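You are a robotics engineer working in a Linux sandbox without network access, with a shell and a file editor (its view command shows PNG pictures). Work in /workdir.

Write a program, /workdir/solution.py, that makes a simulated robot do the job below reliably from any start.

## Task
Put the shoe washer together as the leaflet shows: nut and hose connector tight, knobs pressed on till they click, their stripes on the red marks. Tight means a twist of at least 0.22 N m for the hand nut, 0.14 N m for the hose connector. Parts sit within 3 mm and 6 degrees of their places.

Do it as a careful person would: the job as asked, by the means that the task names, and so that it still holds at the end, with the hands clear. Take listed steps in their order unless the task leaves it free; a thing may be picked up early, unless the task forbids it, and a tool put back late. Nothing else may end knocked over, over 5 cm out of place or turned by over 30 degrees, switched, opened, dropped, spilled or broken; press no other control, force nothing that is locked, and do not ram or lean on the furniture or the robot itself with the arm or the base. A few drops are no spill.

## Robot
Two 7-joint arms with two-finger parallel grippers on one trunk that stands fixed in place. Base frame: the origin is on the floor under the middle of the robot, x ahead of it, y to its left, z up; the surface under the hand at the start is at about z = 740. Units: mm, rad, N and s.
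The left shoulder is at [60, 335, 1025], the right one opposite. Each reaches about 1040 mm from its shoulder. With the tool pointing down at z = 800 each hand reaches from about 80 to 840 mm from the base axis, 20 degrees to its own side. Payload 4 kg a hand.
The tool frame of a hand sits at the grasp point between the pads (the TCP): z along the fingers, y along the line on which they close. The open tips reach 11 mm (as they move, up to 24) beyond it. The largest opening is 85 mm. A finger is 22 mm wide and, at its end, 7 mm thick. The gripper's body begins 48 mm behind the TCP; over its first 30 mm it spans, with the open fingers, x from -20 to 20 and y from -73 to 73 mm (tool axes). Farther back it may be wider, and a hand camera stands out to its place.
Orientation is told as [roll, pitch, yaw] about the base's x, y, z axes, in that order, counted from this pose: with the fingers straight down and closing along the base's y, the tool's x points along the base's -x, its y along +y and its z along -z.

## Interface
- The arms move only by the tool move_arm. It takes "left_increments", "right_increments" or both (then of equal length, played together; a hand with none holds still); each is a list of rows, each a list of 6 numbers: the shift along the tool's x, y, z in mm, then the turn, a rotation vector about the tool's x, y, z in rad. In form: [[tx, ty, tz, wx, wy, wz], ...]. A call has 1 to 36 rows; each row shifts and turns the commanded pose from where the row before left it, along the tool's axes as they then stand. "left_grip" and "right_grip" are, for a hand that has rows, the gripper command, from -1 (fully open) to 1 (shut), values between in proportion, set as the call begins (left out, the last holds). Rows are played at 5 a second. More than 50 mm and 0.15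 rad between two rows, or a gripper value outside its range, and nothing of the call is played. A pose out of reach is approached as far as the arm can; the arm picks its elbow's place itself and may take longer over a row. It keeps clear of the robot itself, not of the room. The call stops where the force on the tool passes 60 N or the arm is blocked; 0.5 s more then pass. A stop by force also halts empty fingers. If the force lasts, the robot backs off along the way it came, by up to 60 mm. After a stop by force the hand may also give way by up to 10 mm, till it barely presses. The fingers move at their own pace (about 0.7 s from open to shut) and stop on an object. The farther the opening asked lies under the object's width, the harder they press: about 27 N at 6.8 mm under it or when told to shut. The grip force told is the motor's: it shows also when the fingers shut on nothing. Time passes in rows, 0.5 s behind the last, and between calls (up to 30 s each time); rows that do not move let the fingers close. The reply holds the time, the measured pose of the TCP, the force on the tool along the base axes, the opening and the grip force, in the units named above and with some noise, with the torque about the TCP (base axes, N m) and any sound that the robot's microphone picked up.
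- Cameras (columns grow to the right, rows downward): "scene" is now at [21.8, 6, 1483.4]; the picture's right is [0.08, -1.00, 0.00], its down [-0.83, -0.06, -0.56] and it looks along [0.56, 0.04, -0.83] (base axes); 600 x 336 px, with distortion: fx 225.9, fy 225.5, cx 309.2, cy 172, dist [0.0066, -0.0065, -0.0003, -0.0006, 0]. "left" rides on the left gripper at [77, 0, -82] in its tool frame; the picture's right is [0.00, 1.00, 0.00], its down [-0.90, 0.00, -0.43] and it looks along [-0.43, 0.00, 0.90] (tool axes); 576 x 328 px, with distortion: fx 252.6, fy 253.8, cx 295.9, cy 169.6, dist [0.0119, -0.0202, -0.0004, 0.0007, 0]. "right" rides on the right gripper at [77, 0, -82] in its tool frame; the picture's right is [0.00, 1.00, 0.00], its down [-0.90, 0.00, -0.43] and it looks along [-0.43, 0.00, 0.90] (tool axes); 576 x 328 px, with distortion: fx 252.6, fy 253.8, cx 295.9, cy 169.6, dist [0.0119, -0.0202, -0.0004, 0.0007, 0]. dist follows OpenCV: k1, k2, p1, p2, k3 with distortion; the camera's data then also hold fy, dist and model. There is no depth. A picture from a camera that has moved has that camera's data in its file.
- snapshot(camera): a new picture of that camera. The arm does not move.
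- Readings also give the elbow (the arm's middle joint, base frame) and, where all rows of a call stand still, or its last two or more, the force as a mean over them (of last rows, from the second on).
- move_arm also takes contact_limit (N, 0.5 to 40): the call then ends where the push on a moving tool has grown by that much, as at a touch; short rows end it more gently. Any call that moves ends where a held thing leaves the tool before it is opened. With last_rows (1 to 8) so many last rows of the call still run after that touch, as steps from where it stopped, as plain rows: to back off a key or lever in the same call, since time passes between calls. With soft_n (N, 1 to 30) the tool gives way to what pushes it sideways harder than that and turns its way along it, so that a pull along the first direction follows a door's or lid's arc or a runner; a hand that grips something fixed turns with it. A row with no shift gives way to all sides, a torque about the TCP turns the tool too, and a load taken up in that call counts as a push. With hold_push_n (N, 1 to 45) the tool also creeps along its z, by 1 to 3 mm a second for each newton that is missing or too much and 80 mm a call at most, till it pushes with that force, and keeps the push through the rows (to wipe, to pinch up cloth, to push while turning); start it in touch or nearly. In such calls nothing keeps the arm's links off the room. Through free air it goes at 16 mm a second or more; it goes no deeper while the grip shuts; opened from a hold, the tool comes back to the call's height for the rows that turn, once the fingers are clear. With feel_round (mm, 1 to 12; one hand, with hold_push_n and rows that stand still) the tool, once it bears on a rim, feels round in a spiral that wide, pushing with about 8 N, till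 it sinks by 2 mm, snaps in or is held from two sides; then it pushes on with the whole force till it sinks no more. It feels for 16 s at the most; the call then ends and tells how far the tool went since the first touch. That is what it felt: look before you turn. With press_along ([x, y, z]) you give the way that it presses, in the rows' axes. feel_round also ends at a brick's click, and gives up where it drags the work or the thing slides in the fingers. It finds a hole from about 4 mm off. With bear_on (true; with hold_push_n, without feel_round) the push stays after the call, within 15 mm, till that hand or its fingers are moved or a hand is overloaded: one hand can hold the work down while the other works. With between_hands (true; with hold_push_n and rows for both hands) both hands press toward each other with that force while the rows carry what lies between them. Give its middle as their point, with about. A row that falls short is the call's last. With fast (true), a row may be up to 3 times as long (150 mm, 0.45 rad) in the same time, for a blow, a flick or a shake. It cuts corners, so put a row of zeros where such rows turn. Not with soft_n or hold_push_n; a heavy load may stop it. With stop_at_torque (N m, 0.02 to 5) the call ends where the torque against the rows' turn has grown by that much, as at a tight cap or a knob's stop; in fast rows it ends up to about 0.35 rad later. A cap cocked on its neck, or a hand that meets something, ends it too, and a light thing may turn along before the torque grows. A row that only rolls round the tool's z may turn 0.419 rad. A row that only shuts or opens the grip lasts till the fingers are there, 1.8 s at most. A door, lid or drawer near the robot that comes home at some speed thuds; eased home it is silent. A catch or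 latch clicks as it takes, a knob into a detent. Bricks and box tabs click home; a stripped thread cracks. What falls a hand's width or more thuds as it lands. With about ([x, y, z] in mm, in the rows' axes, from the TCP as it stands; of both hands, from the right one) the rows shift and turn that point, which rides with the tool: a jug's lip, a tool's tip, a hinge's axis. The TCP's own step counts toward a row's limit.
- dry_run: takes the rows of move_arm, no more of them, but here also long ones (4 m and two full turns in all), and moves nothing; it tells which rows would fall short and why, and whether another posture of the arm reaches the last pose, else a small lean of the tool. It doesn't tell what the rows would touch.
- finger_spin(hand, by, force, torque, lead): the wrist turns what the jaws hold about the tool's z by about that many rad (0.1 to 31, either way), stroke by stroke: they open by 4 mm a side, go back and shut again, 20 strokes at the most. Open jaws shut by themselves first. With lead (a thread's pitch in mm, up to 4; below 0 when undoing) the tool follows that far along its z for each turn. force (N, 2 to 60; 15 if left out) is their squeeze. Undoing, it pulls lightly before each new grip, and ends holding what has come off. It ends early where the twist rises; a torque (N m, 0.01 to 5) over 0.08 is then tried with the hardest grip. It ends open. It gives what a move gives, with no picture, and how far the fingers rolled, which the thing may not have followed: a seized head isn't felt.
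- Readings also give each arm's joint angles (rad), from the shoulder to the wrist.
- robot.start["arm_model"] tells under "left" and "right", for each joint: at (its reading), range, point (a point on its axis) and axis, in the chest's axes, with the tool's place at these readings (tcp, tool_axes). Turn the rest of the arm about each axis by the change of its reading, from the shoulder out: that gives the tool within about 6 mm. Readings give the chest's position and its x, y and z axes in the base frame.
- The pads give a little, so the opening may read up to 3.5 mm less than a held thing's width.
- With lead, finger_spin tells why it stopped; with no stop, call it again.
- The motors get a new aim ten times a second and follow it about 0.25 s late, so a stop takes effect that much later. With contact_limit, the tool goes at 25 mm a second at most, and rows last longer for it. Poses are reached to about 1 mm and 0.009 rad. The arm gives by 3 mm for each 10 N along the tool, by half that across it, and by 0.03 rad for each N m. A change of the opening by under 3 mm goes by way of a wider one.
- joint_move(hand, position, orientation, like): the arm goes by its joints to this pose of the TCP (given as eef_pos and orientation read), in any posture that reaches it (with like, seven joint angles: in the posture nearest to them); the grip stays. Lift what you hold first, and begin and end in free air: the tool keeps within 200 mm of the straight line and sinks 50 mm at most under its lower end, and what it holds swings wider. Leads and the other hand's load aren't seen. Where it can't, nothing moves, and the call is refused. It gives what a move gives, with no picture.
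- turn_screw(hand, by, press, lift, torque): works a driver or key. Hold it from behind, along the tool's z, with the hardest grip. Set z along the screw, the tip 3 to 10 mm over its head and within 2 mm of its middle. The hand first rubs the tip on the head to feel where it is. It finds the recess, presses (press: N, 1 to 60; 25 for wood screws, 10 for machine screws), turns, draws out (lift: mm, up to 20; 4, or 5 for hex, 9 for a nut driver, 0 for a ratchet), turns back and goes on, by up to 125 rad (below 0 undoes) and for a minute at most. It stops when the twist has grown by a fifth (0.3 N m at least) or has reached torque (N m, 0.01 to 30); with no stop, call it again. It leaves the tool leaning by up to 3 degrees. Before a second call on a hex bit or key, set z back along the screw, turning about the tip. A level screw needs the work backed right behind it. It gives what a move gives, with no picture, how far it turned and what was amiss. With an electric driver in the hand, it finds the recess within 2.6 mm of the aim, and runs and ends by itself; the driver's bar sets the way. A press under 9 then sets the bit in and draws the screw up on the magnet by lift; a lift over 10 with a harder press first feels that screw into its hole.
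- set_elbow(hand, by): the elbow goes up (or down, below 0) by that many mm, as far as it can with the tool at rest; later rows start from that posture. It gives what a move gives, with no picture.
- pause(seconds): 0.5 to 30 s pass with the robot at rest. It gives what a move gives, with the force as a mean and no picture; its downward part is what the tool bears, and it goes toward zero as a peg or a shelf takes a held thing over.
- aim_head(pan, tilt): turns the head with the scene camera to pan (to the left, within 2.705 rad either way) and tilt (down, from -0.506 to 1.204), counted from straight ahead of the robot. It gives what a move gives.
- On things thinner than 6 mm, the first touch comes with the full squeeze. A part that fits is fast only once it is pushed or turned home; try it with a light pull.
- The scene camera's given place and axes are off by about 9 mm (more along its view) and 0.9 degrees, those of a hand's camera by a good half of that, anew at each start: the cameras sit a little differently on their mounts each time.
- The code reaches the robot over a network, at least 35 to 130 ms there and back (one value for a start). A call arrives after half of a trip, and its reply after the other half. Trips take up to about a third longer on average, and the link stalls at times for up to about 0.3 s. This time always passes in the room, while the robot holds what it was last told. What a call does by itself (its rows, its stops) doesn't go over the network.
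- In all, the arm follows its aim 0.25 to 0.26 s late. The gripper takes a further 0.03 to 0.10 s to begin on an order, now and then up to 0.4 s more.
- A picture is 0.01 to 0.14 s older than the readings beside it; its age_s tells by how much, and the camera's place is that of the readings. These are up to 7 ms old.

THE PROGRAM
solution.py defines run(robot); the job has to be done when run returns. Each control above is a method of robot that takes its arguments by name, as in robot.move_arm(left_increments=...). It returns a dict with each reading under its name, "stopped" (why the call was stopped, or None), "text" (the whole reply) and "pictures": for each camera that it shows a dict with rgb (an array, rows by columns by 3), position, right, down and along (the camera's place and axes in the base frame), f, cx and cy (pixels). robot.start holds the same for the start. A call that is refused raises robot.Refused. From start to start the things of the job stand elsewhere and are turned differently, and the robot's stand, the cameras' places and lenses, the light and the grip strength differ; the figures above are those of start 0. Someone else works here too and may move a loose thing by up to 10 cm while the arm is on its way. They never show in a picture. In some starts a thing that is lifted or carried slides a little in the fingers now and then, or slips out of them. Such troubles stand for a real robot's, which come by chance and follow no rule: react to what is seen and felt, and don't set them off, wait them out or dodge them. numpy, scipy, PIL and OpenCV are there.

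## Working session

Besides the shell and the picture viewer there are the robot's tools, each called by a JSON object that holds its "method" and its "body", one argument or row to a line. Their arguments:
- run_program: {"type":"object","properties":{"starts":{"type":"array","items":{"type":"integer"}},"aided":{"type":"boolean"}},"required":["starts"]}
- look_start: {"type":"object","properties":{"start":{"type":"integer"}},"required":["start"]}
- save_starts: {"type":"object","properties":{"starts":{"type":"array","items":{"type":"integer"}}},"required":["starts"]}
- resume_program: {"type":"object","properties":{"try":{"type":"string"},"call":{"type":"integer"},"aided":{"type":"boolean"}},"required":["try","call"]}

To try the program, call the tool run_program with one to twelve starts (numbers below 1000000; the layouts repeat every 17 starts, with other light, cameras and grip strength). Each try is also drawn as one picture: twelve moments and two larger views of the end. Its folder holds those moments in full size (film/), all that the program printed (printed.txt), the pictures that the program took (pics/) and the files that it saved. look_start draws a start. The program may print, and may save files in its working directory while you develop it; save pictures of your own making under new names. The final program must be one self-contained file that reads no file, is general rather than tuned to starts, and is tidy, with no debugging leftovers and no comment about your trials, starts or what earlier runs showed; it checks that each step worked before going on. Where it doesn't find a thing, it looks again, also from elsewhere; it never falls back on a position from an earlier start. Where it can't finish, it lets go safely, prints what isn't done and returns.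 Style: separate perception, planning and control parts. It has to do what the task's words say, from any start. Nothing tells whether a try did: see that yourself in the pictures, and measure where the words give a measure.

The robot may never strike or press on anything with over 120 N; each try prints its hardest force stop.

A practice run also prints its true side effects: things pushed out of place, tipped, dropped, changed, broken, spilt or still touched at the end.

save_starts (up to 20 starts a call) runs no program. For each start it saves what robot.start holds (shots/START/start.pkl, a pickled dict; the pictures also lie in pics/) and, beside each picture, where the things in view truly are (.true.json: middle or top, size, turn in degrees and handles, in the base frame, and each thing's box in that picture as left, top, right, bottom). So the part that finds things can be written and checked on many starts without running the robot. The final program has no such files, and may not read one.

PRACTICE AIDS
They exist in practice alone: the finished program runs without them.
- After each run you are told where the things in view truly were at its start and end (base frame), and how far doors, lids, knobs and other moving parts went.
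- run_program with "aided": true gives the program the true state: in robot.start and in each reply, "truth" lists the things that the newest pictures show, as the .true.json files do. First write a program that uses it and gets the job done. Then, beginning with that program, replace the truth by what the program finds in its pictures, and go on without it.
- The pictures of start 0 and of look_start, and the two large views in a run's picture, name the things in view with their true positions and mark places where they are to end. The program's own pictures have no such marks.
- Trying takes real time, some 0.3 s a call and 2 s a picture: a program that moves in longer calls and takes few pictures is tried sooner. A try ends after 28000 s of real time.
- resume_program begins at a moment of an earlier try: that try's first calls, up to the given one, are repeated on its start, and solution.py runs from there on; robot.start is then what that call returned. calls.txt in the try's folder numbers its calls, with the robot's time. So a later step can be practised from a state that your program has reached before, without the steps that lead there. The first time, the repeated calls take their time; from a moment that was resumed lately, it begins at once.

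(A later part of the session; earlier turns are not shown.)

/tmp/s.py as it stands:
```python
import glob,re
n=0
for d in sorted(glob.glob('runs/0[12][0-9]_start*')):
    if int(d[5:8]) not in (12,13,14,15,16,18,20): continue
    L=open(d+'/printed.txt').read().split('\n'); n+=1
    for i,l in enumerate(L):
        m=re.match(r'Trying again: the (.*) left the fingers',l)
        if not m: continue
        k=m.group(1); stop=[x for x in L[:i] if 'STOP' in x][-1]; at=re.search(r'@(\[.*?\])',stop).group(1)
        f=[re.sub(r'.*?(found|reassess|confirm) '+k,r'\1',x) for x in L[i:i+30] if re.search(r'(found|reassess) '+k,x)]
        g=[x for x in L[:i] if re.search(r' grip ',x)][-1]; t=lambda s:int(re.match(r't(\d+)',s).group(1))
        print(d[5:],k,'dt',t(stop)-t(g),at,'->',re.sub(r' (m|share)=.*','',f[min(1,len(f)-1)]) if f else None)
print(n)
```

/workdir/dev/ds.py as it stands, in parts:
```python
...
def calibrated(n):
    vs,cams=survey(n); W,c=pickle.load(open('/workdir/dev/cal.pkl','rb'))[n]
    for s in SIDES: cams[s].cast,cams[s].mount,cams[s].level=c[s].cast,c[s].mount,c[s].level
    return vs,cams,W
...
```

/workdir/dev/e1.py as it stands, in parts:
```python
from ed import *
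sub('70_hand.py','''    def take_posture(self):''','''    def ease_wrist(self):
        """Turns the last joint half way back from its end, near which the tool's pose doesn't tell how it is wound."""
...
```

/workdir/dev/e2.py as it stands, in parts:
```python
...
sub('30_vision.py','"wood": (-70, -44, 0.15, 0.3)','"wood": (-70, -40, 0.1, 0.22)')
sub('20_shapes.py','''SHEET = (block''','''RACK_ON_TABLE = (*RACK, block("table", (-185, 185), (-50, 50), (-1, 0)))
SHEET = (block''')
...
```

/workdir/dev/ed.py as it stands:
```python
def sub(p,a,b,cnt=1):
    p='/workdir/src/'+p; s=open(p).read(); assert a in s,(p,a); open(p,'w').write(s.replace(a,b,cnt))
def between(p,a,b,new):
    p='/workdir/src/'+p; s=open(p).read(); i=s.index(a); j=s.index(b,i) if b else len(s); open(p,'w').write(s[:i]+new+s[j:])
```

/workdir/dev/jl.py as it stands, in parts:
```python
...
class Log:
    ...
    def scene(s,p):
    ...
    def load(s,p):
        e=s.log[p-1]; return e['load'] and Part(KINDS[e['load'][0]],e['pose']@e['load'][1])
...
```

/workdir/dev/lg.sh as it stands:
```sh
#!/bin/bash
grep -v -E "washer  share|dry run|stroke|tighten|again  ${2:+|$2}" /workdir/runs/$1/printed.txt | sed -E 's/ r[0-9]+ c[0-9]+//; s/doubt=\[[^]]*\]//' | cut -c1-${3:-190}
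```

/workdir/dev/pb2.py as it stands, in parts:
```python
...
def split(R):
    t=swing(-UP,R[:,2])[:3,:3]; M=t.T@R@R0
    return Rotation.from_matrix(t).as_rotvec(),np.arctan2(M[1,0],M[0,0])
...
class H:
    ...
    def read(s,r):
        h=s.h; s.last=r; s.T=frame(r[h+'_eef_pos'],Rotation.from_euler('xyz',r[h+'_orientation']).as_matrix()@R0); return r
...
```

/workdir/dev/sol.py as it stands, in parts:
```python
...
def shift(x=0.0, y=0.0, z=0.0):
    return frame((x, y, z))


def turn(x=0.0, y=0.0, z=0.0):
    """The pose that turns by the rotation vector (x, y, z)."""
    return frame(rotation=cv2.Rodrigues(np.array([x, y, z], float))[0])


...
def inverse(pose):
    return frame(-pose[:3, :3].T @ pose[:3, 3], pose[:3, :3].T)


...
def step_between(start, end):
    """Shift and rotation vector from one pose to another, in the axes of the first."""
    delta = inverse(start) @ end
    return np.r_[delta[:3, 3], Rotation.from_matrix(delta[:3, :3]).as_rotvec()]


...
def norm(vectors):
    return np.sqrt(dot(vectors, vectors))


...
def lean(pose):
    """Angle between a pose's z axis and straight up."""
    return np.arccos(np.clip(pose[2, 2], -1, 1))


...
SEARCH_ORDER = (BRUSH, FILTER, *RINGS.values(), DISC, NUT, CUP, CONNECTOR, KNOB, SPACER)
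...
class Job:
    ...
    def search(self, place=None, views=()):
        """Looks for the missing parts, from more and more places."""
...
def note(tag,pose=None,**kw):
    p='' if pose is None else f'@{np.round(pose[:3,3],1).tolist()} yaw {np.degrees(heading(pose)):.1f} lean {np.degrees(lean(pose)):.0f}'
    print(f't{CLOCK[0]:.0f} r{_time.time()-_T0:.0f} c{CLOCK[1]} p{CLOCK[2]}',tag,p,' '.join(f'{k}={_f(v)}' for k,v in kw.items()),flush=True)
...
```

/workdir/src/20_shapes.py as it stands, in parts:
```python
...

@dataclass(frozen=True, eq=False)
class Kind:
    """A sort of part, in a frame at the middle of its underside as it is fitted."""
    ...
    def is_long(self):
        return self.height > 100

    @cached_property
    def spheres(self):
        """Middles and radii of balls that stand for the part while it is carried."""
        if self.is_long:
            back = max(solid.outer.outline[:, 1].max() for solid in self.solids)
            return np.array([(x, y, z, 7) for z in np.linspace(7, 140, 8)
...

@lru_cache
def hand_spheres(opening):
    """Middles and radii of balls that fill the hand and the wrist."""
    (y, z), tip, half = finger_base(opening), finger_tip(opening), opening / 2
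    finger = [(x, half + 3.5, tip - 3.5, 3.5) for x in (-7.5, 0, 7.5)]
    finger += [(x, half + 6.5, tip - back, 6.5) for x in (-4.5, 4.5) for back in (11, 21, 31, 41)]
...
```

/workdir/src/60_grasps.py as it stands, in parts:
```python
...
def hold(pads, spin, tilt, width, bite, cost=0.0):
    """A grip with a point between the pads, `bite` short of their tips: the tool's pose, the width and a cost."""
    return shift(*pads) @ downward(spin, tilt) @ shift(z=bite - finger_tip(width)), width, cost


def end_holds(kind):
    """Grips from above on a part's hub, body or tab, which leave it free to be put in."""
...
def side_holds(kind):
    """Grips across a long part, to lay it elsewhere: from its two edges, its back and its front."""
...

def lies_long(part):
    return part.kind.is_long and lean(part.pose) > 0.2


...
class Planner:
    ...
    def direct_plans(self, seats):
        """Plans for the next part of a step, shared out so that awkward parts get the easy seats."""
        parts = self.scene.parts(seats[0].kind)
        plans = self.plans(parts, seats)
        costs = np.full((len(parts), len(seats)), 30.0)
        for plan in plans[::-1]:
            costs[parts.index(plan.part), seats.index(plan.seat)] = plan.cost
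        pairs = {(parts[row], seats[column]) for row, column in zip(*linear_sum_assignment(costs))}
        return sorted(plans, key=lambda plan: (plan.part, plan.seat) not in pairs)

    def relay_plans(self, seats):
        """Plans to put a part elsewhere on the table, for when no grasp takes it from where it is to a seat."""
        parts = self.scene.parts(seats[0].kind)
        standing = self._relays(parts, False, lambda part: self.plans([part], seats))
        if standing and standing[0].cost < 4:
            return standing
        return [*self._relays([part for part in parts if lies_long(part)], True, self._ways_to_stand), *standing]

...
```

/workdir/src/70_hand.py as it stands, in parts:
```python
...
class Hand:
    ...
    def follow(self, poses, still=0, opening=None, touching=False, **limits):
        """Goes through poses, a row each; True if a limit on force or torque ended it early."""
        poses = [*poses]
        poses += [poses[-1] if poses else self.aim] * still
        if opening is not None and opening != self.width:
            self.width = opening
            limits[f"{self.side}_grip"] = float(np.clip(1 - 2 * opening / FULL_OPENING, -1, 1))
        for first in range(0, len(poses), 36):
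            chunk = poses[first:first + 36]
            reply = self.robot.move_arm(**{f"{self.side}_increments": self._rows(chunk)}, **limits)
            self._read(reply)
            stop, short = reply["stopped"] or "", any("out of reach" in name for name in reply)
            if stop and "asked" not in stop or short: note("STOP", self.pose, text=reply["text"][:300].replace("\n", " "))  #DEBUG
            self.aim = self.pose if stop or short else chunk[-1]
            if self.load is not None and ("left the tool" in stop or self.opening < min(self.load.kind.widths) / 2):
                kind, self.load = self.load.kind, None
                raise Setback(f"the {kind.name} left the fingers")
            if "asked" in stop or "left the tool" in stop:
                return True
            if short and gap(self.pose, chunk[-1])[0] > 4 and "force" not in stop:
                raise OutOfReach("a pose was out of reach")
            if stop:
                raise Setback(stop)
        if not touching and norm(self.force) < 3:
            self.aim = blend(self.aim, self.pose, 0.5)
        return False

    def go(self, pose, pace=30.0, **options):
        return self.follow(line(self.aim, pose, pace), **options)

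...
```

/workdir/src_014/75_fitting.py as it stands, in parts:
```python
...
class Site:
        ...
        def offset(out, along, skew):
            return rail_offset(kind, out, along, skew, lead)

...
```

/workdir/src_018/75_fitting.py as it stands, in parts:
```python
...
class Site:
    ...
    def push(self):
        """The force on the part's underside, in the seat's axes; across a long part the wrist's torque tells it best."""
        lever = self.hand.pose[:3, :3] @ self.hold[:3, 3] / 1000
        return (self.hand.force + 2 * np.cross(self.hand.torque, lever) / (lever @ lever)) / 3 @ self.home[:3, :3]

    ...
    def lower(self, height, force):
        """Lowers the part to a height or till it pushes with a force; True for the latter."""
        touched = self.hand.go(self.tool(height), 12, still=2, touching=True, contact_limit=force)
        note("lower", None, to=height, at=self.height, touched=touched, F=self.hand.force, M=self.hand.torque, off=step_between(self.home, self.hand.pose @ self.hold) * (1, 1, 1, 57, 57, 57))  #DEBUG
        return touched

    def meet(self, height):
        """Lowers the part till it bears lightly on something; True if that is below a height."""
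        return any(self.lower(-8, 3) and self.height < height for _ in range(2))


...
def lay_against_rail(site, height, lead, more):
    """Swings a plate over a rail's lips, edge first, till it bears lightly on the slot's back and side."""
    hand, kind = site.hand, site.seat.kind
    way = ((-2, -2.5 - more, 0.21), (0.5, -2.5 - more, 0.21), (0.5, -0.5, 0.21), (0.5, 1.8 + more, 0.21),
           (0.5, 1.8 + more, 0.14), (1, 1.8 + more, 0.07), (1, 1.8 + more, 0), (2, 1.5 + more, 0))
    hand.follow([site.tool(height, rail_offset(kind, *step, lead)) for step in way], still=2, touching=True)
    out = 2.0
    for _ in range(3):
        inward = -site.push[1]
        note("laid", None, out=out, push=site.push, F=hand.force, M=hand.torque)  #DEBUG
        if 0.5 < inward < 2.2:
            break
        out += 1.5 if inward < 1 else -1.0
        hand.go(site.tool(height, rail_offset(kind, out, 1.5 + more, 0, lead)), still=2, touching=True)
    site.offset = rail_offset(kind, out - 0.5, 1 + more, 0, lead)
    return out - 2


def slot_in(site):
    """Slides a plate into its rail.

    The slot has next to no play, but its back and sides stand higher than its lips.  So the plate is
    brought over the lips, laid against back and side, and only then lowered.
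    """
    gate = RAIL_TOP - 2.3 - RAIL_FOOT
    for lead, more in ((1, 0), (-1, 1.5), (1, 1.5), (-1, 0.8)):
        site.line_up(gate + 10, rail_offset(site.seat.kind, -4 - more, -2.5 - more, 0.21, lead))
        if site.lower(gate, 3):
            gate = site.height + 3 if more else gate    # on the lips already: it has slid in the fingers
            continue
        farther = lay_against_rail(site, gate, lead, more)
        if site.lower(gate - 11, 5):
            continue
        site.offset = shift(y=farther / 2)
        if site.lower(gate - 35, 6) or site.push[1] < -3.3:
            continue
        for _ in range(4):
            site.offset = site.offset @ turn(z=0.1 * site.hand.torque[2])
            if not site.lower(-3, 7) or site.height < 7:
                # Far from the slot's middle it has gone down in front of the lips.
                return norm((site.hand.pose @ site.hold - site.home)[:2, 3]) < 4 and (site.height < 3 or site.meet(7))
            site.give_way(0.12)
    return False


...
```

```bash
cd /workdir; sed -i "s/stop=\[x for x in L\[:i\] if 'STOP' in x\]\[-1\]; at=re.search(r'@(\\\\\[.\*?\\\\\])',stop).group(1)/stop=[x for x in L[:i+2] if 'SEARCH' in x or 'STOP' in x][-1]; at=re.search(r'(@|place=)(\\\\[.*?\\\\])',stop); at=at and at.group(2)/" /tmp/s.py; python3 /tmp/s.py | sort -k2,3
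```

```text
37
018_start101 hose connector dt 7 [549.90 -204.40 1009.30] -> found @[498.1, -245.9, 740.0] yaw -27.0 lean 0
014_start6 knob dt 16 [548.4, 390.0, 984.8] -> found @[569.1, 234.8, 740.0] yaw -9.1 lean 0
018_start100 knob dt 8 [413.00 -81.60 1039.30] -> found @[374.1, -116.8, 740.0] yaw 174.0 lean 0
018_start102 knob dt 4 [336.10 -339.80 837.70] -> found @[340.9, -324.9, 740.0] yaw 7.3 lean 0
018_start103 knob dt 3 [542.50 -186.00 839.70] -> found @[545.5, -182.3, 740.0] yaw 97.6 lean 0
020_start209 knob dt 5 [241.60 -324.60 998.40] -> reassess @[269.8, -126.5, 760.7] yaw -92.1 lean 116
018_start115 lint filter dt 8 [499.10 -264.70 1177.70] -> reassess @[491.4, -279.0, 747.8] yaw -27.3 lean 88
020_start209 lint filter dt 9 [321.10 261.70 1194.90] -> reassess @[291.7, 322.1, 750.6] yaw 47.0 lean 91
013_start0 orange brush ring dt 3 [707.70 -254.90 850.90] -> found @[707.8, -255.2, 740.0] yaw 0.3 lean 0
016_start23 orange brush ring dt 4 [543.40 -286.40 850.60] -> found @[549.7, -297.7, 740.0] yaw 57.3 lean 0
018_start100 orange brush ring dt 6 [437.70 -63.60 1062.60] -> found @[549.3, -73.2, 740.0] yaw -13.4 lean 0
018_start115 orange brush ring dt 5 [597.60 -280.80 1004.60] -> found @[665.4, -272.6, 740.0] yaw -25.6 lean 0
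020_start206 orange brush ring dt 4 [552.40 -306.80 851.30] -> found @[552.5, -307.4, 740.0] yaw 86.6 lean 0
020_start206 orange brush ring dt 6 [510.80 -247.00 1049.20] -> found @[552.5, -307.4, 740.0] yaw 86.6 lean 0
014_start6 spacer dt 6 [399.40 206.00 996.50] -> found @[480.1, 219.9, 740.0] yaw -156.3 lean 0
018_start102 spacer dt 5 [801.10 84.10 956.20] -> reassess @[769.6, 58.7, 756.8] yaw 157.6 lean 86
016_start20 wall brush dt 5 [640.10 -286.00 1116.50] -> found @[633.7, -286.9, 740.0] yaw -87.4 lean 0
016_start23 wall brush dt 9 [337.50 -224.60 1154.90] -> reassess @[332.4, -269.6, 754.6] yaw -23.2 lean 77
018_start101 wall brush dt 3 [650.90 536.90 988.10] -> found @[649.7, 538.1, 740.0] yaw -119.3 lean 0
018_start103 wall brush dt 3 [563.10 -285.00 841.30] -> reassess @[623.1, -191.8, 757.0] yaw 145.9 lean 91
018_start103 wall brush dt 8 [513.00 -194.70 1185.30] -> reassess @[502.9, -225.3, 751.7] yaw -80.9 lean 89
020_start205 wall brush dt 8 [582.20 -317.60 1086.80] -> reassess @[766.4, -337.5, 752.8] yaw -146.1 lean 89
020_start208 wall brush dt 10 [782.20 -400.10 830.80] -> reassess @[856.2, -442.2, 752.8] yaw -140.6 lean 90
020_start209 wall brush dt 7 [519.00 416.80 1145.40] -> reassess @[306.4, 276.8, 753.1] yaw 92.4 lean 89
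020_start211 wash disc dt 3 [348.80 265.80 849.40] -> found @[354.3, 264.5, 740.0] yaw 80.2 lean 0
018_start102 yellow brush ring dt 3 [295.20 -241.10 852.80] -> found @[295.9, -236.0, 740.0] yaw -37.1 lean 0
020_start211 yellow brush ring dt 3 [275.70 -251.40 849.90] -> found @[268.0, -251.2, 740.0] yaw -89.7 lean 0
```

```bash
cd /workdir; cat > /tmp/s2.py <<'EOF'
import glob,re,collections
C=collections.Counter()
for d in sorted(glob.glob('runs/0[12][0-9]_start*')):
    if int(d[5:8]) not in (16,18,20): continue
    L=open(d+'/printed.txt').read().split('\n')
    for i,l in enumerate(L):
        if ' laid ' in l and ' laid ' not in L[i+1]:
            out=float(re.search(r'out=(\S+)',l).group(1)); p=-float(re.search(r'push=\[\S+ (\S+)',l).group(1))
            nxt=[x for x in L[i+1:i+8]]; seq=[]
            for x in nxt:
                m=re.search(r'lower  to=(\S+) at=(\S+) touched=(\w+)',x)
                if not m or (seq and float(m.group(1))>130): break
                seq.append((float(m.group(1)),float(m.group(2)),m.group(3)))
            res='home' if seq and seq[-1][1]<7 else 'stuck%d'%len(seq)
            C[(out,'none' if p<0.5 else 'ok' if p<2.2 else 'hard',res)]+=1
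            if p<0.5 or out>4 or out<1: print(d[5:],l[:6],out,round(p,2),res)
for k in sorted(C): print(k,C[k])
EOF
python3 /tmp/s2.py; grep -h -E "lower  to=-3 at=.*" runs/020*/printed.txt | grep -v "at=-" | awk '{print $8,$9,$10,$11,$12}' | sed 's/F=\[//; s/\]//' | awk '$5<2.5' | head -30
```

```text
016_start21 t1390  0.0 1.49 home
016_start22 t914 r 5.0 1.22 home
016_start23 t1023  5.0 -0.01 home
016_start24 t1037  5.0 1.84 home
016_start27 t933 r 5.0 1.53 home
016_start29 t1117  5.0 -0.02 stuck1
016_start29 t1130  5.0 -0.01 stuck1
016_start29 t1148  5.0 -0.02 stuck1
016_start29 t1233  5.0 -0.02 home
016_start29 t1529  5.0 1.12 home
016_start31 t1334  5.0 1.99 home
018_start100 t728 r 5.0 1.2 home
018_start101 t890 r 2.5 0.03 home
018_start102 t1020  0.0 0.94 home
018_start104 t1068  5.0 1.85 home
020_start207 t920 r 5.0 -0.14 home
020_start207 t945 r 5.0 0.0 home
020_start207 t973 r 5.0 0.1 home
020_start208 t1326  5.0 0.42 home
020_start208 t1453  5.0 1.07 stuck1
020_start208 t1465  5.0 0.09 stuck1
020_start208 t1478  5.0 -0.06 stuck1
020_start208 t1493  5.0 0.09 home
020_start210 t952 r 0.0 1.03 home
(0.0, 'ok', 'home') 3
(1.0, 'ok', 'home') 5
(2.0, 'ok', 'home') 122
(2.0, 'ok', 'stuck6') 7
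(2.5, 'none', 'home') 1
(2.5, 'ok', 'home') 1
(3.5, 'ok', 'home') 61
(3.5, 'ok', 'stuck1') 1
(3.5, 'ok', 'stuck6') 1
(5.0, 'none', 'home') 7
(5.0, 'none', 'stuck1') 5
(5.0, 'ok', 'home') 7
(5.0, 'ok', 'stuck1') 1
```

```bash
cd /workdir; dev/lg.sh 020_start207 | awk '/^t8[89]|^t9[0-9][0-9] |^t10[0-4]|Trying/' | sed 's/ M=\[[^]]*\]//' | cut -c1-160; dev/lg.sh 016_start23 | awk '/^t10[0-4][0-9] /' | sed 's/ M=\[[^]]*\]//' | cut -c1-160;  dev/lg.sh 020_start208 | awk '/^t13[1-4][0-9] /' | sed 's/ M=\[[^]]*\]//' | cut -c1-160
```

```text
Trying again: the fingers missed the spacer.
t889 p65 held wall brush  slip=[2.98 -0.02 -3.28 -0.01 0.72 0.00] slant=37.19 drop=0.00 w=23.10 q=[1.13 0.84 1.33 0.74 -0.69 1.33 -0.30]
t893 p65 lower  to=134.20 at=133.48 touched=False F=[-0.60 0.06 -0.25] off=[-0.37 -8.66 133.48 -0.09 -0.08 -12.28]
t896 p65 laid  out=2.00 push=[0.29 -1.85 0.19] F=[-1.90 -0.12 0.59]
t897 p65 lower  to=123.20 at=121.88 touched=False F=[-1.04 0.12 -0.91] off=[-1.83 -0.70 121.88 -0.19 0.00 -0.12]
t899 p65 lower  to=99.20 at=99.17 touched=False F=[-1.66 -0.58 -0.07] off=[-1.55 -1.15 99.17 -0.30 -0.09 -0.19]
t903 p65 lower  to=-3 at=13.46 touched=True F=[-0.80 0.60 -0.70] off=[0.93 -5.08 13.46 -0.70 -0.09 -0.19]
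t905 p65 lower  to=-3 at=5.06 touched=True F=[-2.70 0.40 0.20] off=[1.16 -6.17 5.06 -0.70 -0.09 -0.19]
t910 p66 held wall brush  slip=[-0.00 -0.00 0.00 0.00 0.00 0.00] slant=36.50 drop=0.00 w=22.70 q=[1.13 0.84 1.32 0.76 -0.70 1.33 -0.29]
t915 p66 lower  to=134.20 at=134.07 touched=False F=[0.07 -0.03 -0.66] off=[-0.88 -8.81 134.07 -0.29 0.13 -12.26]
t917 p66 laid  out=2.00 push=[-0.02 -0.01 -0.29] F=[0.32 -0.18 -0.85]
t919 p66 laid  out=3.50 push=[0.11 0.01 -0.27] F=[0.14 -0.09 -0.82]
t920 p66 laid  out=5.00 push=[0.06 0.14 -0.11] F=[0.07 0.04 -0.34]
t923 p66 lower  to=123.20 at=122.69 touched=False F=[-0.15 -0.31 -0.70] off=[-1.23 5.75 122.69 0.15 -0.09 0.04]
t925 p66 lower  to=99.20 at=98.30 touched=False F=[0.03 0.06 -0.71] off=[-0.45 3.35 98.30 0.21 -0.09 0.04]
t929 p66 lower  to=-3 at=21.17 touched=True F=[-0.20 0.40 -0.50] off=[2.50 -2.14 21.17 -0.47 -0.14 -0.11]
t931 p66 lower  to=-3 at=7.96 touched=True F=[0.30 0.30 -1.00] off=[1.71 -5.32 7.96 -0.99 -0.09 -0.08]
t932 p66 lower  to=-3 at=3.56 touched=True F=[-1.20 0.30 -0.70] off=[2.93 -5.64 3.56 -0.87 -0.09 -0.19]
t936 p67 held wall brush  slip=[-0.00 -0.00 0.00 -0.00 -0.00 0.00] slant=36.50 drop=0.00 w=22.70 q=[1.13 0.83 1.30 0.75 -0.68 1.33 -0.29]
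t940 p67 lower  to=134.20 at=134.69 touched=False F=[0.09 -0.21 -0.60] off=[-1.79 -8.89 134.68 0.01 0.23 -11.98]
t942 p67 laid  out=2.00 push=[-0.06 -0.01 -0.13] F=[0.21 -0.04 -0.39]
t944 p67 laid  out=3.50 push=[-0.10 0.01 -0.17] F=[0.05 0.08 -0.50]
t945 p67 laid  out=5.00 push=[0.06 -0.00 -0.17] F=[-0.01 -0.29 -0.51]
t948 p67 lower  to=123.20 at=122.89 touched=False F=[-0.06 0.14 -0.82] off=[-1.37 4.49 122.89 0.04 -0.14 0.12]
t950 p67 lower  to=99.20 at=98.39 touched=False F=[0.16 0.03 -0.67] off=[0.64 1.26 98.39 0.04 -0.14 0.12]
t954 p67 lower  to=-3 at=23.16 touched=True F=[-4.10 0.60 0.10] off=[1.27 -2.76 23.16 -0.76 -0.23 -0.06]
t955 p67 lower  to=-3 at=9.87 touched=True F=[0.90 0.40 -0.80] off=[1.90 -3.02 9.87 -0.59 -0.23 -0.18]
t957 p67 lower  to=-3 at=0.97 touched=True F=[-0.60 0.30 -0.60] off=[0.74 -4.60 0.97 -0.70 -0.23 -0.06]
t961 p68 held wall brush  slip=[-0.00 -0.00 0.00 -0.00 0.00 0.00] slant=36.50 drop=0.00 w=23.30 q=[1.13 0.83 1.30 0.75 -0.67 1.33 -0.30]
t968 p68 lower  to=134.20 at=134.49 touched=False F=[-0.60 0.16 -0.75] off=[0.47 -7.02 134.49 0.02 -0.14 -11.74]
t970 p68 laid  out=2.00 push=[-0.01 -0.00 -0.22] F=[0.00 -0.08 -0.65]
t972 p68 laid  out=3.50 push=[-0.20 0.14 -0.11] F=[0.21 0.14 -0.33]
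t973 p68 laid  out=5.00 push=[-0.09 -0.10 -0.14] F=[0.06 0.29 -0.41]
t976 p68 lower  to=123.20 at=123.99 touched=False F=[0.13 -0.18 -0.60] off=[-0.44 5.73 123.99 0.04 -0.09 0.04]
t978 p68 lower  to=99.20 at=99.99 touched=False F=[-0.36 -0.19 -0.37] off=[0.29 2.16 99.99 0.04 -0.00 0.10]
t983 p68 lower  to=-3 at=6.77 touched=True F=[0.40 -0.40 -0.80] off=[2.49 -3.14 6.77 -0.47 -0.09 -0.08]
Trying again: the wall brush didn't go in.
t994 p69 held wall brush  slip=[-0.00 0.00 0.00 -0.00 0.00 0.00] slant=36.38 drop=0.00 w=23.30 q=[0.57 0.84 1.25 1.60 -0.84 0.68 0.03]
t1000 p69 lower  to=-10 at=3.16 touched=True F=[-0.50 -0.80 1.10] off=[1.21 -0.14 3.16 0.03 -0.00 0.29]
t1012 p69 plan wall brush @[676.4, 526.0, 919.4] yaw -45.0 lean 153 side=left cost=1.49 slant=27.00 opening=38.00 seat=[91.25 91.25 84.00] way=rail
t1012 p70 confirm wall brush @[676.5, 514.2, 740.0] yaw -41.4 lean 0 share=0.16 overlap=0.00 views=1.00 moved=[0.86 -0.18 -0.05 -0.00 0.00 3.58]
t1022 p72 reassess wall brush @[655.5, 487.9, 753.9] yaw -46.9 lean 81 share=0.72 overlap=0.93 moved=[36.69 1.41]
Trying again: the wall brush wasn't where it had been.
t1041 p72 plan wall brush @[530.0, 371.9, 807.6] yaw -136.0 lean 145 side=left cost=3.00 slant=34.85 opening=45.00 seat=[30.25 572.21 0.05] way=rest
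t1041 p73 confirm wall brush @[655.1, 487.7, 753.4] yaw -47.2 lean 81 share=0.89 overlap=0.94 views=1.00 moved=[-0.14 -0.50 0.31 0.21 -0.16 -1.08]
t1048 p73 grip  blocked=False opening=23.30 width=23.00 F=[-0.41 0.34 1.44] off=[-1.02 0.32 -0.88 0.05 -0.25 -0.23]
t1001 p64 lower  to=99.20 at=99.42 touched=False F=[-0.89 -0.96 -0.79] off=[-0.23 -0.25 99.42 0.02 0.12 0.01]
t1006 p64 lower  to=-3 at=15.07 touched=True F=[-0.80 -1.10 -0.30] off=[0.25 -4.77 15.07 -0.33 0.12 -0.11]
t1008 p64 lower  to=-3 at=2.01 touched=True F=[-0.80 -0.10 -0.20] off=[1.06 -7.25 2.01 -0.55 -0.17 -0.13]
t1013 p65 held wall brush  slip=[0.00 -0.00 0.00 0.00 0.00 0.00] slant=4.73 drop=0.00 w=23.10 q=[0.49 0.44 -0.08 0.91 0.12 1.76 1.81]
t1017 p65 lower  to=134.20 at=134.01 touched=False F=[0.02 -0.19 -1.00] off=[-1.43 -8.00 134.01 0.09 0.11 -12.07]
t1020 p65 laid  out=2.00 push=[-0.02 0.13 -0.27] F=[0.00 -0.12 -0.80]
t1022 p65 laid  out=3.50 push=[-0.18 0.26 -0.14] F=[-0.06 0.13 -0.38]
t1023 p65 laid  out=5.00 push=[-0.09 0.01 -0.21] F=[-0.18 -0.12 -0.62]
t1027 p65 lower  to=123.20 at=123.12 touched=False F=[0.15 -0.33 -0.73] off=[-0.60 5.55 123.12 0.02 0.00 -0.11]
t1029 p65 lower  to=99.20 at=99.52 touched=False F=[-0.34 -0.18 -0.84] off=[0.39 1.45 99.52 0.02 0.00 -0.11]
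t1034 p65 lower  to=-3 at=14.70 touched=True F=[-1.00 0.70 -1.40] off=[0.97 -4.84 14.70 -0.55 0.00 -0.06]
t1035 p65 lower  to=-3 at=4.71 touched=True F=[0.40 -0.70 -0.80] off=[0.31 -7.73 4.71 -1.12 -0.05 0.05]
t1041 p66 held wall brush  slip=[-3.20 0.08 2.64 0.32 7.83 -0.04] slant=4.86 drop=0.00 w=23.10 q=[0.48 0.44 -0.10 0.92 0.12 1.76 1.80]
t1044 p67 held wall brush  slip=[0.00 0.00 0.00 0.00 -0.00 -0.00] slant=12.43 drop=0.00 w=23.10 q=[0.58 0.42 -0.08 0.96 0.25 1.73 1.74]
t1313 p102 lower  to=134.20 at=135.29 touched=True F=[-0.24 0.04 0.73] off=[-0.23 -7.64 135.29 0.10 -0.16 -11.96]
t1321 p102 lower  to=134.20 at=134.39 touched=False F=[-0.22 0.35 -0.43] off=[-0.49 -10.05 134.39 -0.09 -0.21 11.84]
t1324 p102 laid  out=2.00 push=[-0.01 0.37 -0.21] F=[0.22 0.00 -0.64]
t1325 p102 laid  out=3.50 push=[0.01 0.13 -0.27] F=[0.13 -0.31 -0.81]
t1326 p102 laid  out=5.00 push=[0.01 -0.42 -0.24] F=[-0.44 0.11 -0.72]
t1329 p102 lower  to=123.20 at=124.49 touched=False F=[-0.58 0.61 -0.72] off=[1.79 5.91 124.49 0.12 0.10 0.37]
t1331 p102 lower  to=99.20 at=98.99 touched=False F=[0.11 -1.63 -0.80] off=[0.41 3.97 98.99 0.40 -0.35 0.24]
t1336 p102 lower  to=-3 at=4.89 touched=True F=[-0.90 0.90 0.10] off=[-0.32 1.37 4.89 -0.22 0.00 0.14]
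t1337 p102 lower  to=-8 at=4.89 touched=True F=[-0.60 0.10 0.90] off=[-0.25 1.30 4.89 -0.22 0.00 0.14]
t1341 p103 seated wall brush  share=0.78 overlap=0.79 views=0.76 error=[-0.37 -0.01 0.37 0.60]
```

```bash
cd /workdir; rm -rf src_020; cp -r src src_020; cat > /tmp/e.py <<'EOF'
import sys; sys.path.insert(0,'/workdir/dev')
from ed import *
# rails
sub('75_fitting.py','''    """Swings a plate over a rail's lips, edge first, till it bears lightly on the slot's back and side."""''',
'''    """Swings a plate over a rail's lips, edge first, till it bears lightly on the slot's back and side.

    Gives how much farther out than expected the back was felt, or None if it wasn't.
    """''')
sub('75_fitting.py','''    out = 2.0
    for _ in range(3):
        inward = -site.push[1]
''','''    out, felt = 2.0, False
    for _ in range(3):
        inward = -site.push[1]
        felt = felt or inward > 0.3
''')
sub('75_fitting.py','''    return out - 2
''','''    return out - 2 if felt else None


def held_by_lips(site):
    """Tries with a light pull toward the spindle whether a plate that is down in a rail is behind its lips."""
    hand, height = site.hand, site.height
    hand.go(site.tool(height + 3), still=1, touching=True)
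    held = hand.go(site.tool(height + 3, shift(y=-5.5) @ site.offset), 0.7, touching=True, contact_limit=2)
    note("pull", None, held=held, F=hand.force @ site.home[:3, :3], off=step_between(site.home, hand.pose @ site.hold)[:3], start=site.offset[:2, 3])  #DEBUG
    hand.go(site.tool(height), still=1, touching=True)
    return held
''')
sub('75_fitting.py','''        if site.lower(gate - 11, 5):
''','''        if farther is None:     # it has tipped in the fingers
            return False
        if site.lower(gate - 11, 5):
''')
sub('75_fitting.py','''                # Far from the slot's middle it has gone down in front of the lips.
                return norm((site.hand.pose @ site.hold - site.home)[:2, 3]) < 4 and (site.height < 3 or site.meet(7))
''','''                return (site.height < 3 or site.meet(7)) and held_by_lips(site)
''')
# grips on fallen parts
sub('20_shapes.py','''        return self.height > 100
''','''        return self.height > 100

    @property
    def tumbles(self):
        """Whether it is small and stout enough to come to rest on its side or on its head."""
        return not self.is_long and self.patch < self.height * 1.3
''')
sub('60_grasps.py','''@lru_cache
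def holds_on(kind):
    """All grips on a part, as tables of the tool's poses in its frame, of widths and of costs."""
    return [np.array(column) for column in zip(*end_holds(kind), *(side_holds(kind) if kind.is_long else ()))]
''','''def tumbled_holds(kind):
    """Grips on a small part that has fallen over, to lay it elsewhere: from its underside, and across its two ends."""
    middle = shift(z=kind.height / 2)
    for tool, width, cost in end_holds(kind):
        yield middle @ turn(x=np.pi) @ inverse(middle) @ tool, width, cost
    for spin, tilt in itertools.product((0, np.pi), np.arange(24) * np.pi / 12):
        tool, width, cost = hold((0, 0, 0), spin, tilt, kind.height, 6, 0.5)
        yield middle @ turn(x=np.pi / 2) @ tool, width, cost


@lru_cache
def holds_on(kind):
    """All grips on a part, as tables of the tool's poses in its frame, of widths and of costs."""
    more = side_holds(kind) if kind.is_long else tumbled_holds(kind) if kind.tumbles else ()
    return [np.array(column) for column in zip(*end_holds(kind), *more)]
''')
between('60_grasps.py','def lies_long(part):','@dataclass\nclass Plan:','')
sub('60_grasps.py','if lies_long(part)]','if lean(part.pose) > 0.2]')
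sub('60_grasps.py','''        parts = self.scene.parts(seats[0].kind)
        plans = self.plans(parts, seats)
''','''        # A small part that has fallen over is stood up first, since it is measured best that way.
        parts = [part for part in self.scene.parts(seats[0].kind) if not part.kind.tumbles or lean(part.pose) < 0.5]
        plans = self.plans(parts, seats)
''')
sub('70_hand.py','self.opening < min(self.load.kind.widths) / 2','self.opening < 7')
EOF
python3 /tmp/e.py; python3 build.py -n; cd dev; cat ds.py dv.py | head -120; python3 -c "
from ds import *
for k in SEARCH_ORDER: print(k.name,k.tumbles,len(holds_on(k)[0]))"
```

```text
from dv import *
import re
def sdir(n): return glob.glob(f'/workdir/runs/01[01]_start{n}')[0]
def survey(n):
    cams={c:Camera() for c in ('left','right','scene')}; log=pickle.load(open(sdir(n)+'/log.pkl','rb')); out=[]
    fs=[f for f in sorted(glob.glob(sdir(n)+'/pics/*.json')) if '/000_' not in f and 'true' not in f]
    for f,(tag,side,pose,opening,told) in zip(fs,log):
        p=json.load(open(f)); p['rgb']=cv2.imread(f[:-4]+'png')[:,:,::-1].copy()
        v=View(p,cams[side],pose,[Body(finger_solids(round(opening)),pose)]); v.name=f'{len(out)}{side[0]}'; v.side=side; v.tag=tag; v.tool=pose; out.append(v)
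    return out,cams
def truth(n):
    T=[]
    for c in ('scene','left','right'):
        for t in json.load(open(f'/workdir/shots/{n}/pics/000_{c}.true.json'))['things']:
            if not any(u['name']==t['name'] and u['centre']==t['centre'] for u in T): T.append(t)
    return T
def washer_truth(n):
    T=[t for t in truth(n) if t['name']=='shoe washer'][0]; a=deg(T['yaw']+90)
    return frame((T['centre'][0]-31.5*np.cos(a),T['centre'][1]-31.5*np.sin(a),740))@turn(z=a)
def show(vs,s=1,cols=3,gain=1.2): grid([overlay(v,[],'all',s,gain) for v in vs],cols)
np.set_printoptions(precision=2,suppress=True,linewidth=200)
def calibrated(n):
    vs,cams=survey(n); W,c=pickle.load(open('/workdir/dev/cal.pkl','rb'))[n]
    for s in SIDES: cams[s].cast,cams[s].mount,cams[s].level=c[s].cast,c[s].mount,c[s].level
    return vs,cams,W
def mosaic(vs,W,z=740,res=1.5,rx=(-330,560),ry=(-750,800),others=()):
    c=W[:3,3]; X,Y=np.meshgrid(np.arange(rx[1],rx[0],-res),np.arange(ry[1],ry[0],-res),indexing='ij'); P=np.stack([X+c[0],Y+c[1],X*0+z],-1)
    best=np.full(X.shape,1e9); im=np.zeros(X.shape+(3,),np.float32)
    for v in vs:
        px=v.project(P); d=norm((P-v.eye)[...,:2]); ok=v.holds(px)&~((px[...,1]>215)&(abs(px[...,0]-296)>85))&(d<best)
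        im[ok]=sample(v.rgb,px)[ok]; best[ok]=d[ok]
    im=np.clip(255*(np.maximum(im[...,::-1],0)/255)**(1/1.3),0,255).astype(np.uint8).copy()
    T=lambda p:(int(round((ry[1]-(p[1]-c[1]))/res)),int(round((rx[1]-(p[0]-c[0]))/res)))
    for x in range(-300,rx[1],100):
        for y in range(-700,ry[1],100): cv2.circle(im,T(c+(x,y,0)),1,(255,0,255),-1)
        cv2.putText(im,str(x),T(c+(x,ry[1],0)),0,.4,(0,255,255))
    for y in range(-700,ry[1],100): cv2.putText(im,str(y),T(c+(rx[0]+5,y+15,0)),0,.4,(0,255,255))
    return im,T
def starts(n,cams):
    st=pickle.load(open(f'/workdir/shots/{n}/start.pkl','rb'))
    class R: start=st
    out=[]
    for s in SIDES:
        h=Hand(R,s); out.append(View(st['pictures'][s],cams[s],h.pose,[Body(finger_solids(85),h.pose)]))
    return out
def evid(v,colours,s=1):
    pal={'white':(255,255,255),'grey':(128,128,128),'black':(255,0,255),'blue':(255,80,0),'green':(0,255,0),'table':(0,70,0),'pale':(255,255,0),'red':(0,0,255),'pink':(160,120,255),'wood':(0,80,160),'orange':(0,140,255),'yellow':(0,255,255),'brass':(0,200,200)}
    im=np.zeros(v.rgb.shape,np.float32)
    for c in colours: e=v.evidence(c)[...,None]; im=im*(1-e)+e*np.array(pal[c])
    return cv2.resize(im.astype(np.uint8),None,fx=s,fy=s)
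NAMES={'spindle spacer':'spacer'}
def truths(n):
    txt=open(sdir(n)+'/printed.txt').read(); T=truth(n); return T
ORDER=((BRUSH,6),(FILTER,2),(RINGS['black'],1),(RINGS['orange'],1),(RINGS['yellow'],1),(DISC,1),(NUT,1),(CUP,1),(CONNECTOR,1),(KNOB,2),(SPACER,2))
KINDS={k.name:k for k,_ in ORDER}
def world(n):
    vs,cams,W=calibrated(n); table,F=pickle.load(open('/workdir/dev/fur.pkl','rb'))[n][2:]
    parts=[Part(KINDS[k],p) for k,p in pickle.load(open('/workdir/dev/parts.pkl','rb')).get(n,[])]
    return vs,W,table,F,parts
def crops(vs,c,bodies,r=110,size=300,maxn=8):
    c=np.array(c,float); out=[]
    for v in sorted(vs,key=lambda v:norm(v.eye-c)):
        p=v.project(c)
        if v.holds(p,-10) and len(out)<maxn:
            h=int(r*253/norm(v.eye-c)); x,y=p.astype(int); out.append(overlay(v,bodies,(x-h,y-h,x+h,y+h),size=size,gain=1.4))
    return out
from sol import *
import glob,json,pickle,time
from zoom import grid
def rundir(run): return glob.glob(f'/workdir/runs/{int(run):03d}_*')[0]
def loadv(run,cams=None):
    cams=cams or {c:Camera() for c in ('left','right','scene')}; out={}
    for f in sorted(glob.glob(f'{rundir(run)}/pics/*.json')):
        if 'true' in f: continue
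        p=json.load(open(f)); p['rgb']=cv2.imread(f[:-4]+'png')[:,:,::-1].copy()
        n,c=f.split('/')[-1][:-5].split('_'); n=int(n)
        v=View(p,cams[c],shift(*-np.array({'left':(0.1,0.27,-1.6),'right':(1.14,-0.23,-0.5),'scene':(0,0,0)}[c]))@frame(p['position'],np.array([p[k] for k in ('right','down','along')]).T)@inverse(CAMERA_ON_TOOL)); v.name=f'{n}{c[0]}'; v.side=c; out[n if n else c]=v
    return out,cams
def overlay(v,bodies,box=None,s=3,gain=1.3,others=(),pad=12,spacing=2.0,reach=None,size=None):
    Es=[Edges(v,b,others,spacing) for b in bodies]
    if box is None:
        px=np.vstack([v.project(b.corners()) for b in bodies]); lo=np.clip(px.min(0)-pad,0,v.size-20).astype(int); hi=np.clip(px.max(0)+pad,lo+10,v.size).astype(int); box=(*lo,*hi)
    if box=='all': box=(0,0,*v.size)
    x0,y0,x1,y1=box
    if size: s=size/max(x1-x0,y1-y0)
    M=np.array([[s,0,(0.5-x0)*s-0.5],[0,s,(0.5-y0)*s-0.5]],float)
    im=cv2.warpAffine(v.rgb[:,:,::-1].copy(),M,(int((x1-x0)*s),int((y1-y0)*s)),flags=cv2.INTER_CUBIC)
    im=np.clip(255*(np.maximum(im,0)/255.)**(1/gain),0,255).astype(np.uint8)
    T=lambda p:tuple(np.round(((np.array(p)-[x0,y0]+0.5)*s-0.5)*16).astype(int).tolist())
    for E in Es:
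        if not E.count: continue
        for p,t in zip(E.pixels,E.tangent): cv2.line(im,T(p-t*.4),T(p+t*.4),(255,0,255),1,cv2.LINE_AA,4)
        if reach:
            E.measure(reach)
            for p,w in zip(E.found,E.weight):
                if w>.1: cv2.circle(im,T(p),12,(0,255,255),-1,cv2.LINE_AA,4)
    cv2.putText(im,getattr(v,'name',''),(2,12),0,.45,(0,255,255),1)
    return im
def ps(T): return f'{np.round(T[:3,3],2).tolist()} yaw {np.degrees(heading(T)):.2f} lean {np.degrees(lean(T)):.1f}'
def fitdims(views,make,params,free,pose,spreads,cameras=(),iters=6,others=(),reaches=None,spacing=2.0):
    """offline: fit shape parameters too (edge points follow the solids' corners)"""
    params=dict(params)
    for it in range(iters):
        solids=make(params)
        reach=(reaches or [3,2,2,2,1.5,1.5,1.5,1.5,1.5])[it]
        pose=fit_edges(views,Body(solids,pose),spreads,(reach,),others=others,cameras=cameras).pose
        if reach>2: continue
        gs=[g for g in (Edges(v,Body(solids,pose),others,spacing) for v in views) if g.count]
        for g in gs: g.measure(reach)
        def dense(sol,eye):
            return [s.edge_points(eye,0.1) for s in sol]
        from scipy.spatial import cKDTree
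        D=[]
        for g in gs:
            eye=apply(inverse(pose),g.view.eye); base=dense(solids,eye)
            own=np.concatenate([np.full(len(p),i) for i,(p,_) in enumerate(base)]); P=np.vstack([p for p,_ in base])
            d0,i0=cKDTree(P).query(g.local); dl=[]
            for k in free:
                q=dict(params); q[k]+=0.3; alt=dense(make(q),eye); d=np.zeros_like(g.local)
                for i in np.unique(own[i0]):
wall brush False 196
lint filter False 196
black brush ring False 132
orange brush ring False 132
yellow brush ring False 132
wash disc False 132
hand nut True 224
soap cup True 400
hose connector True 576
knob True 224
spacer True 576
```

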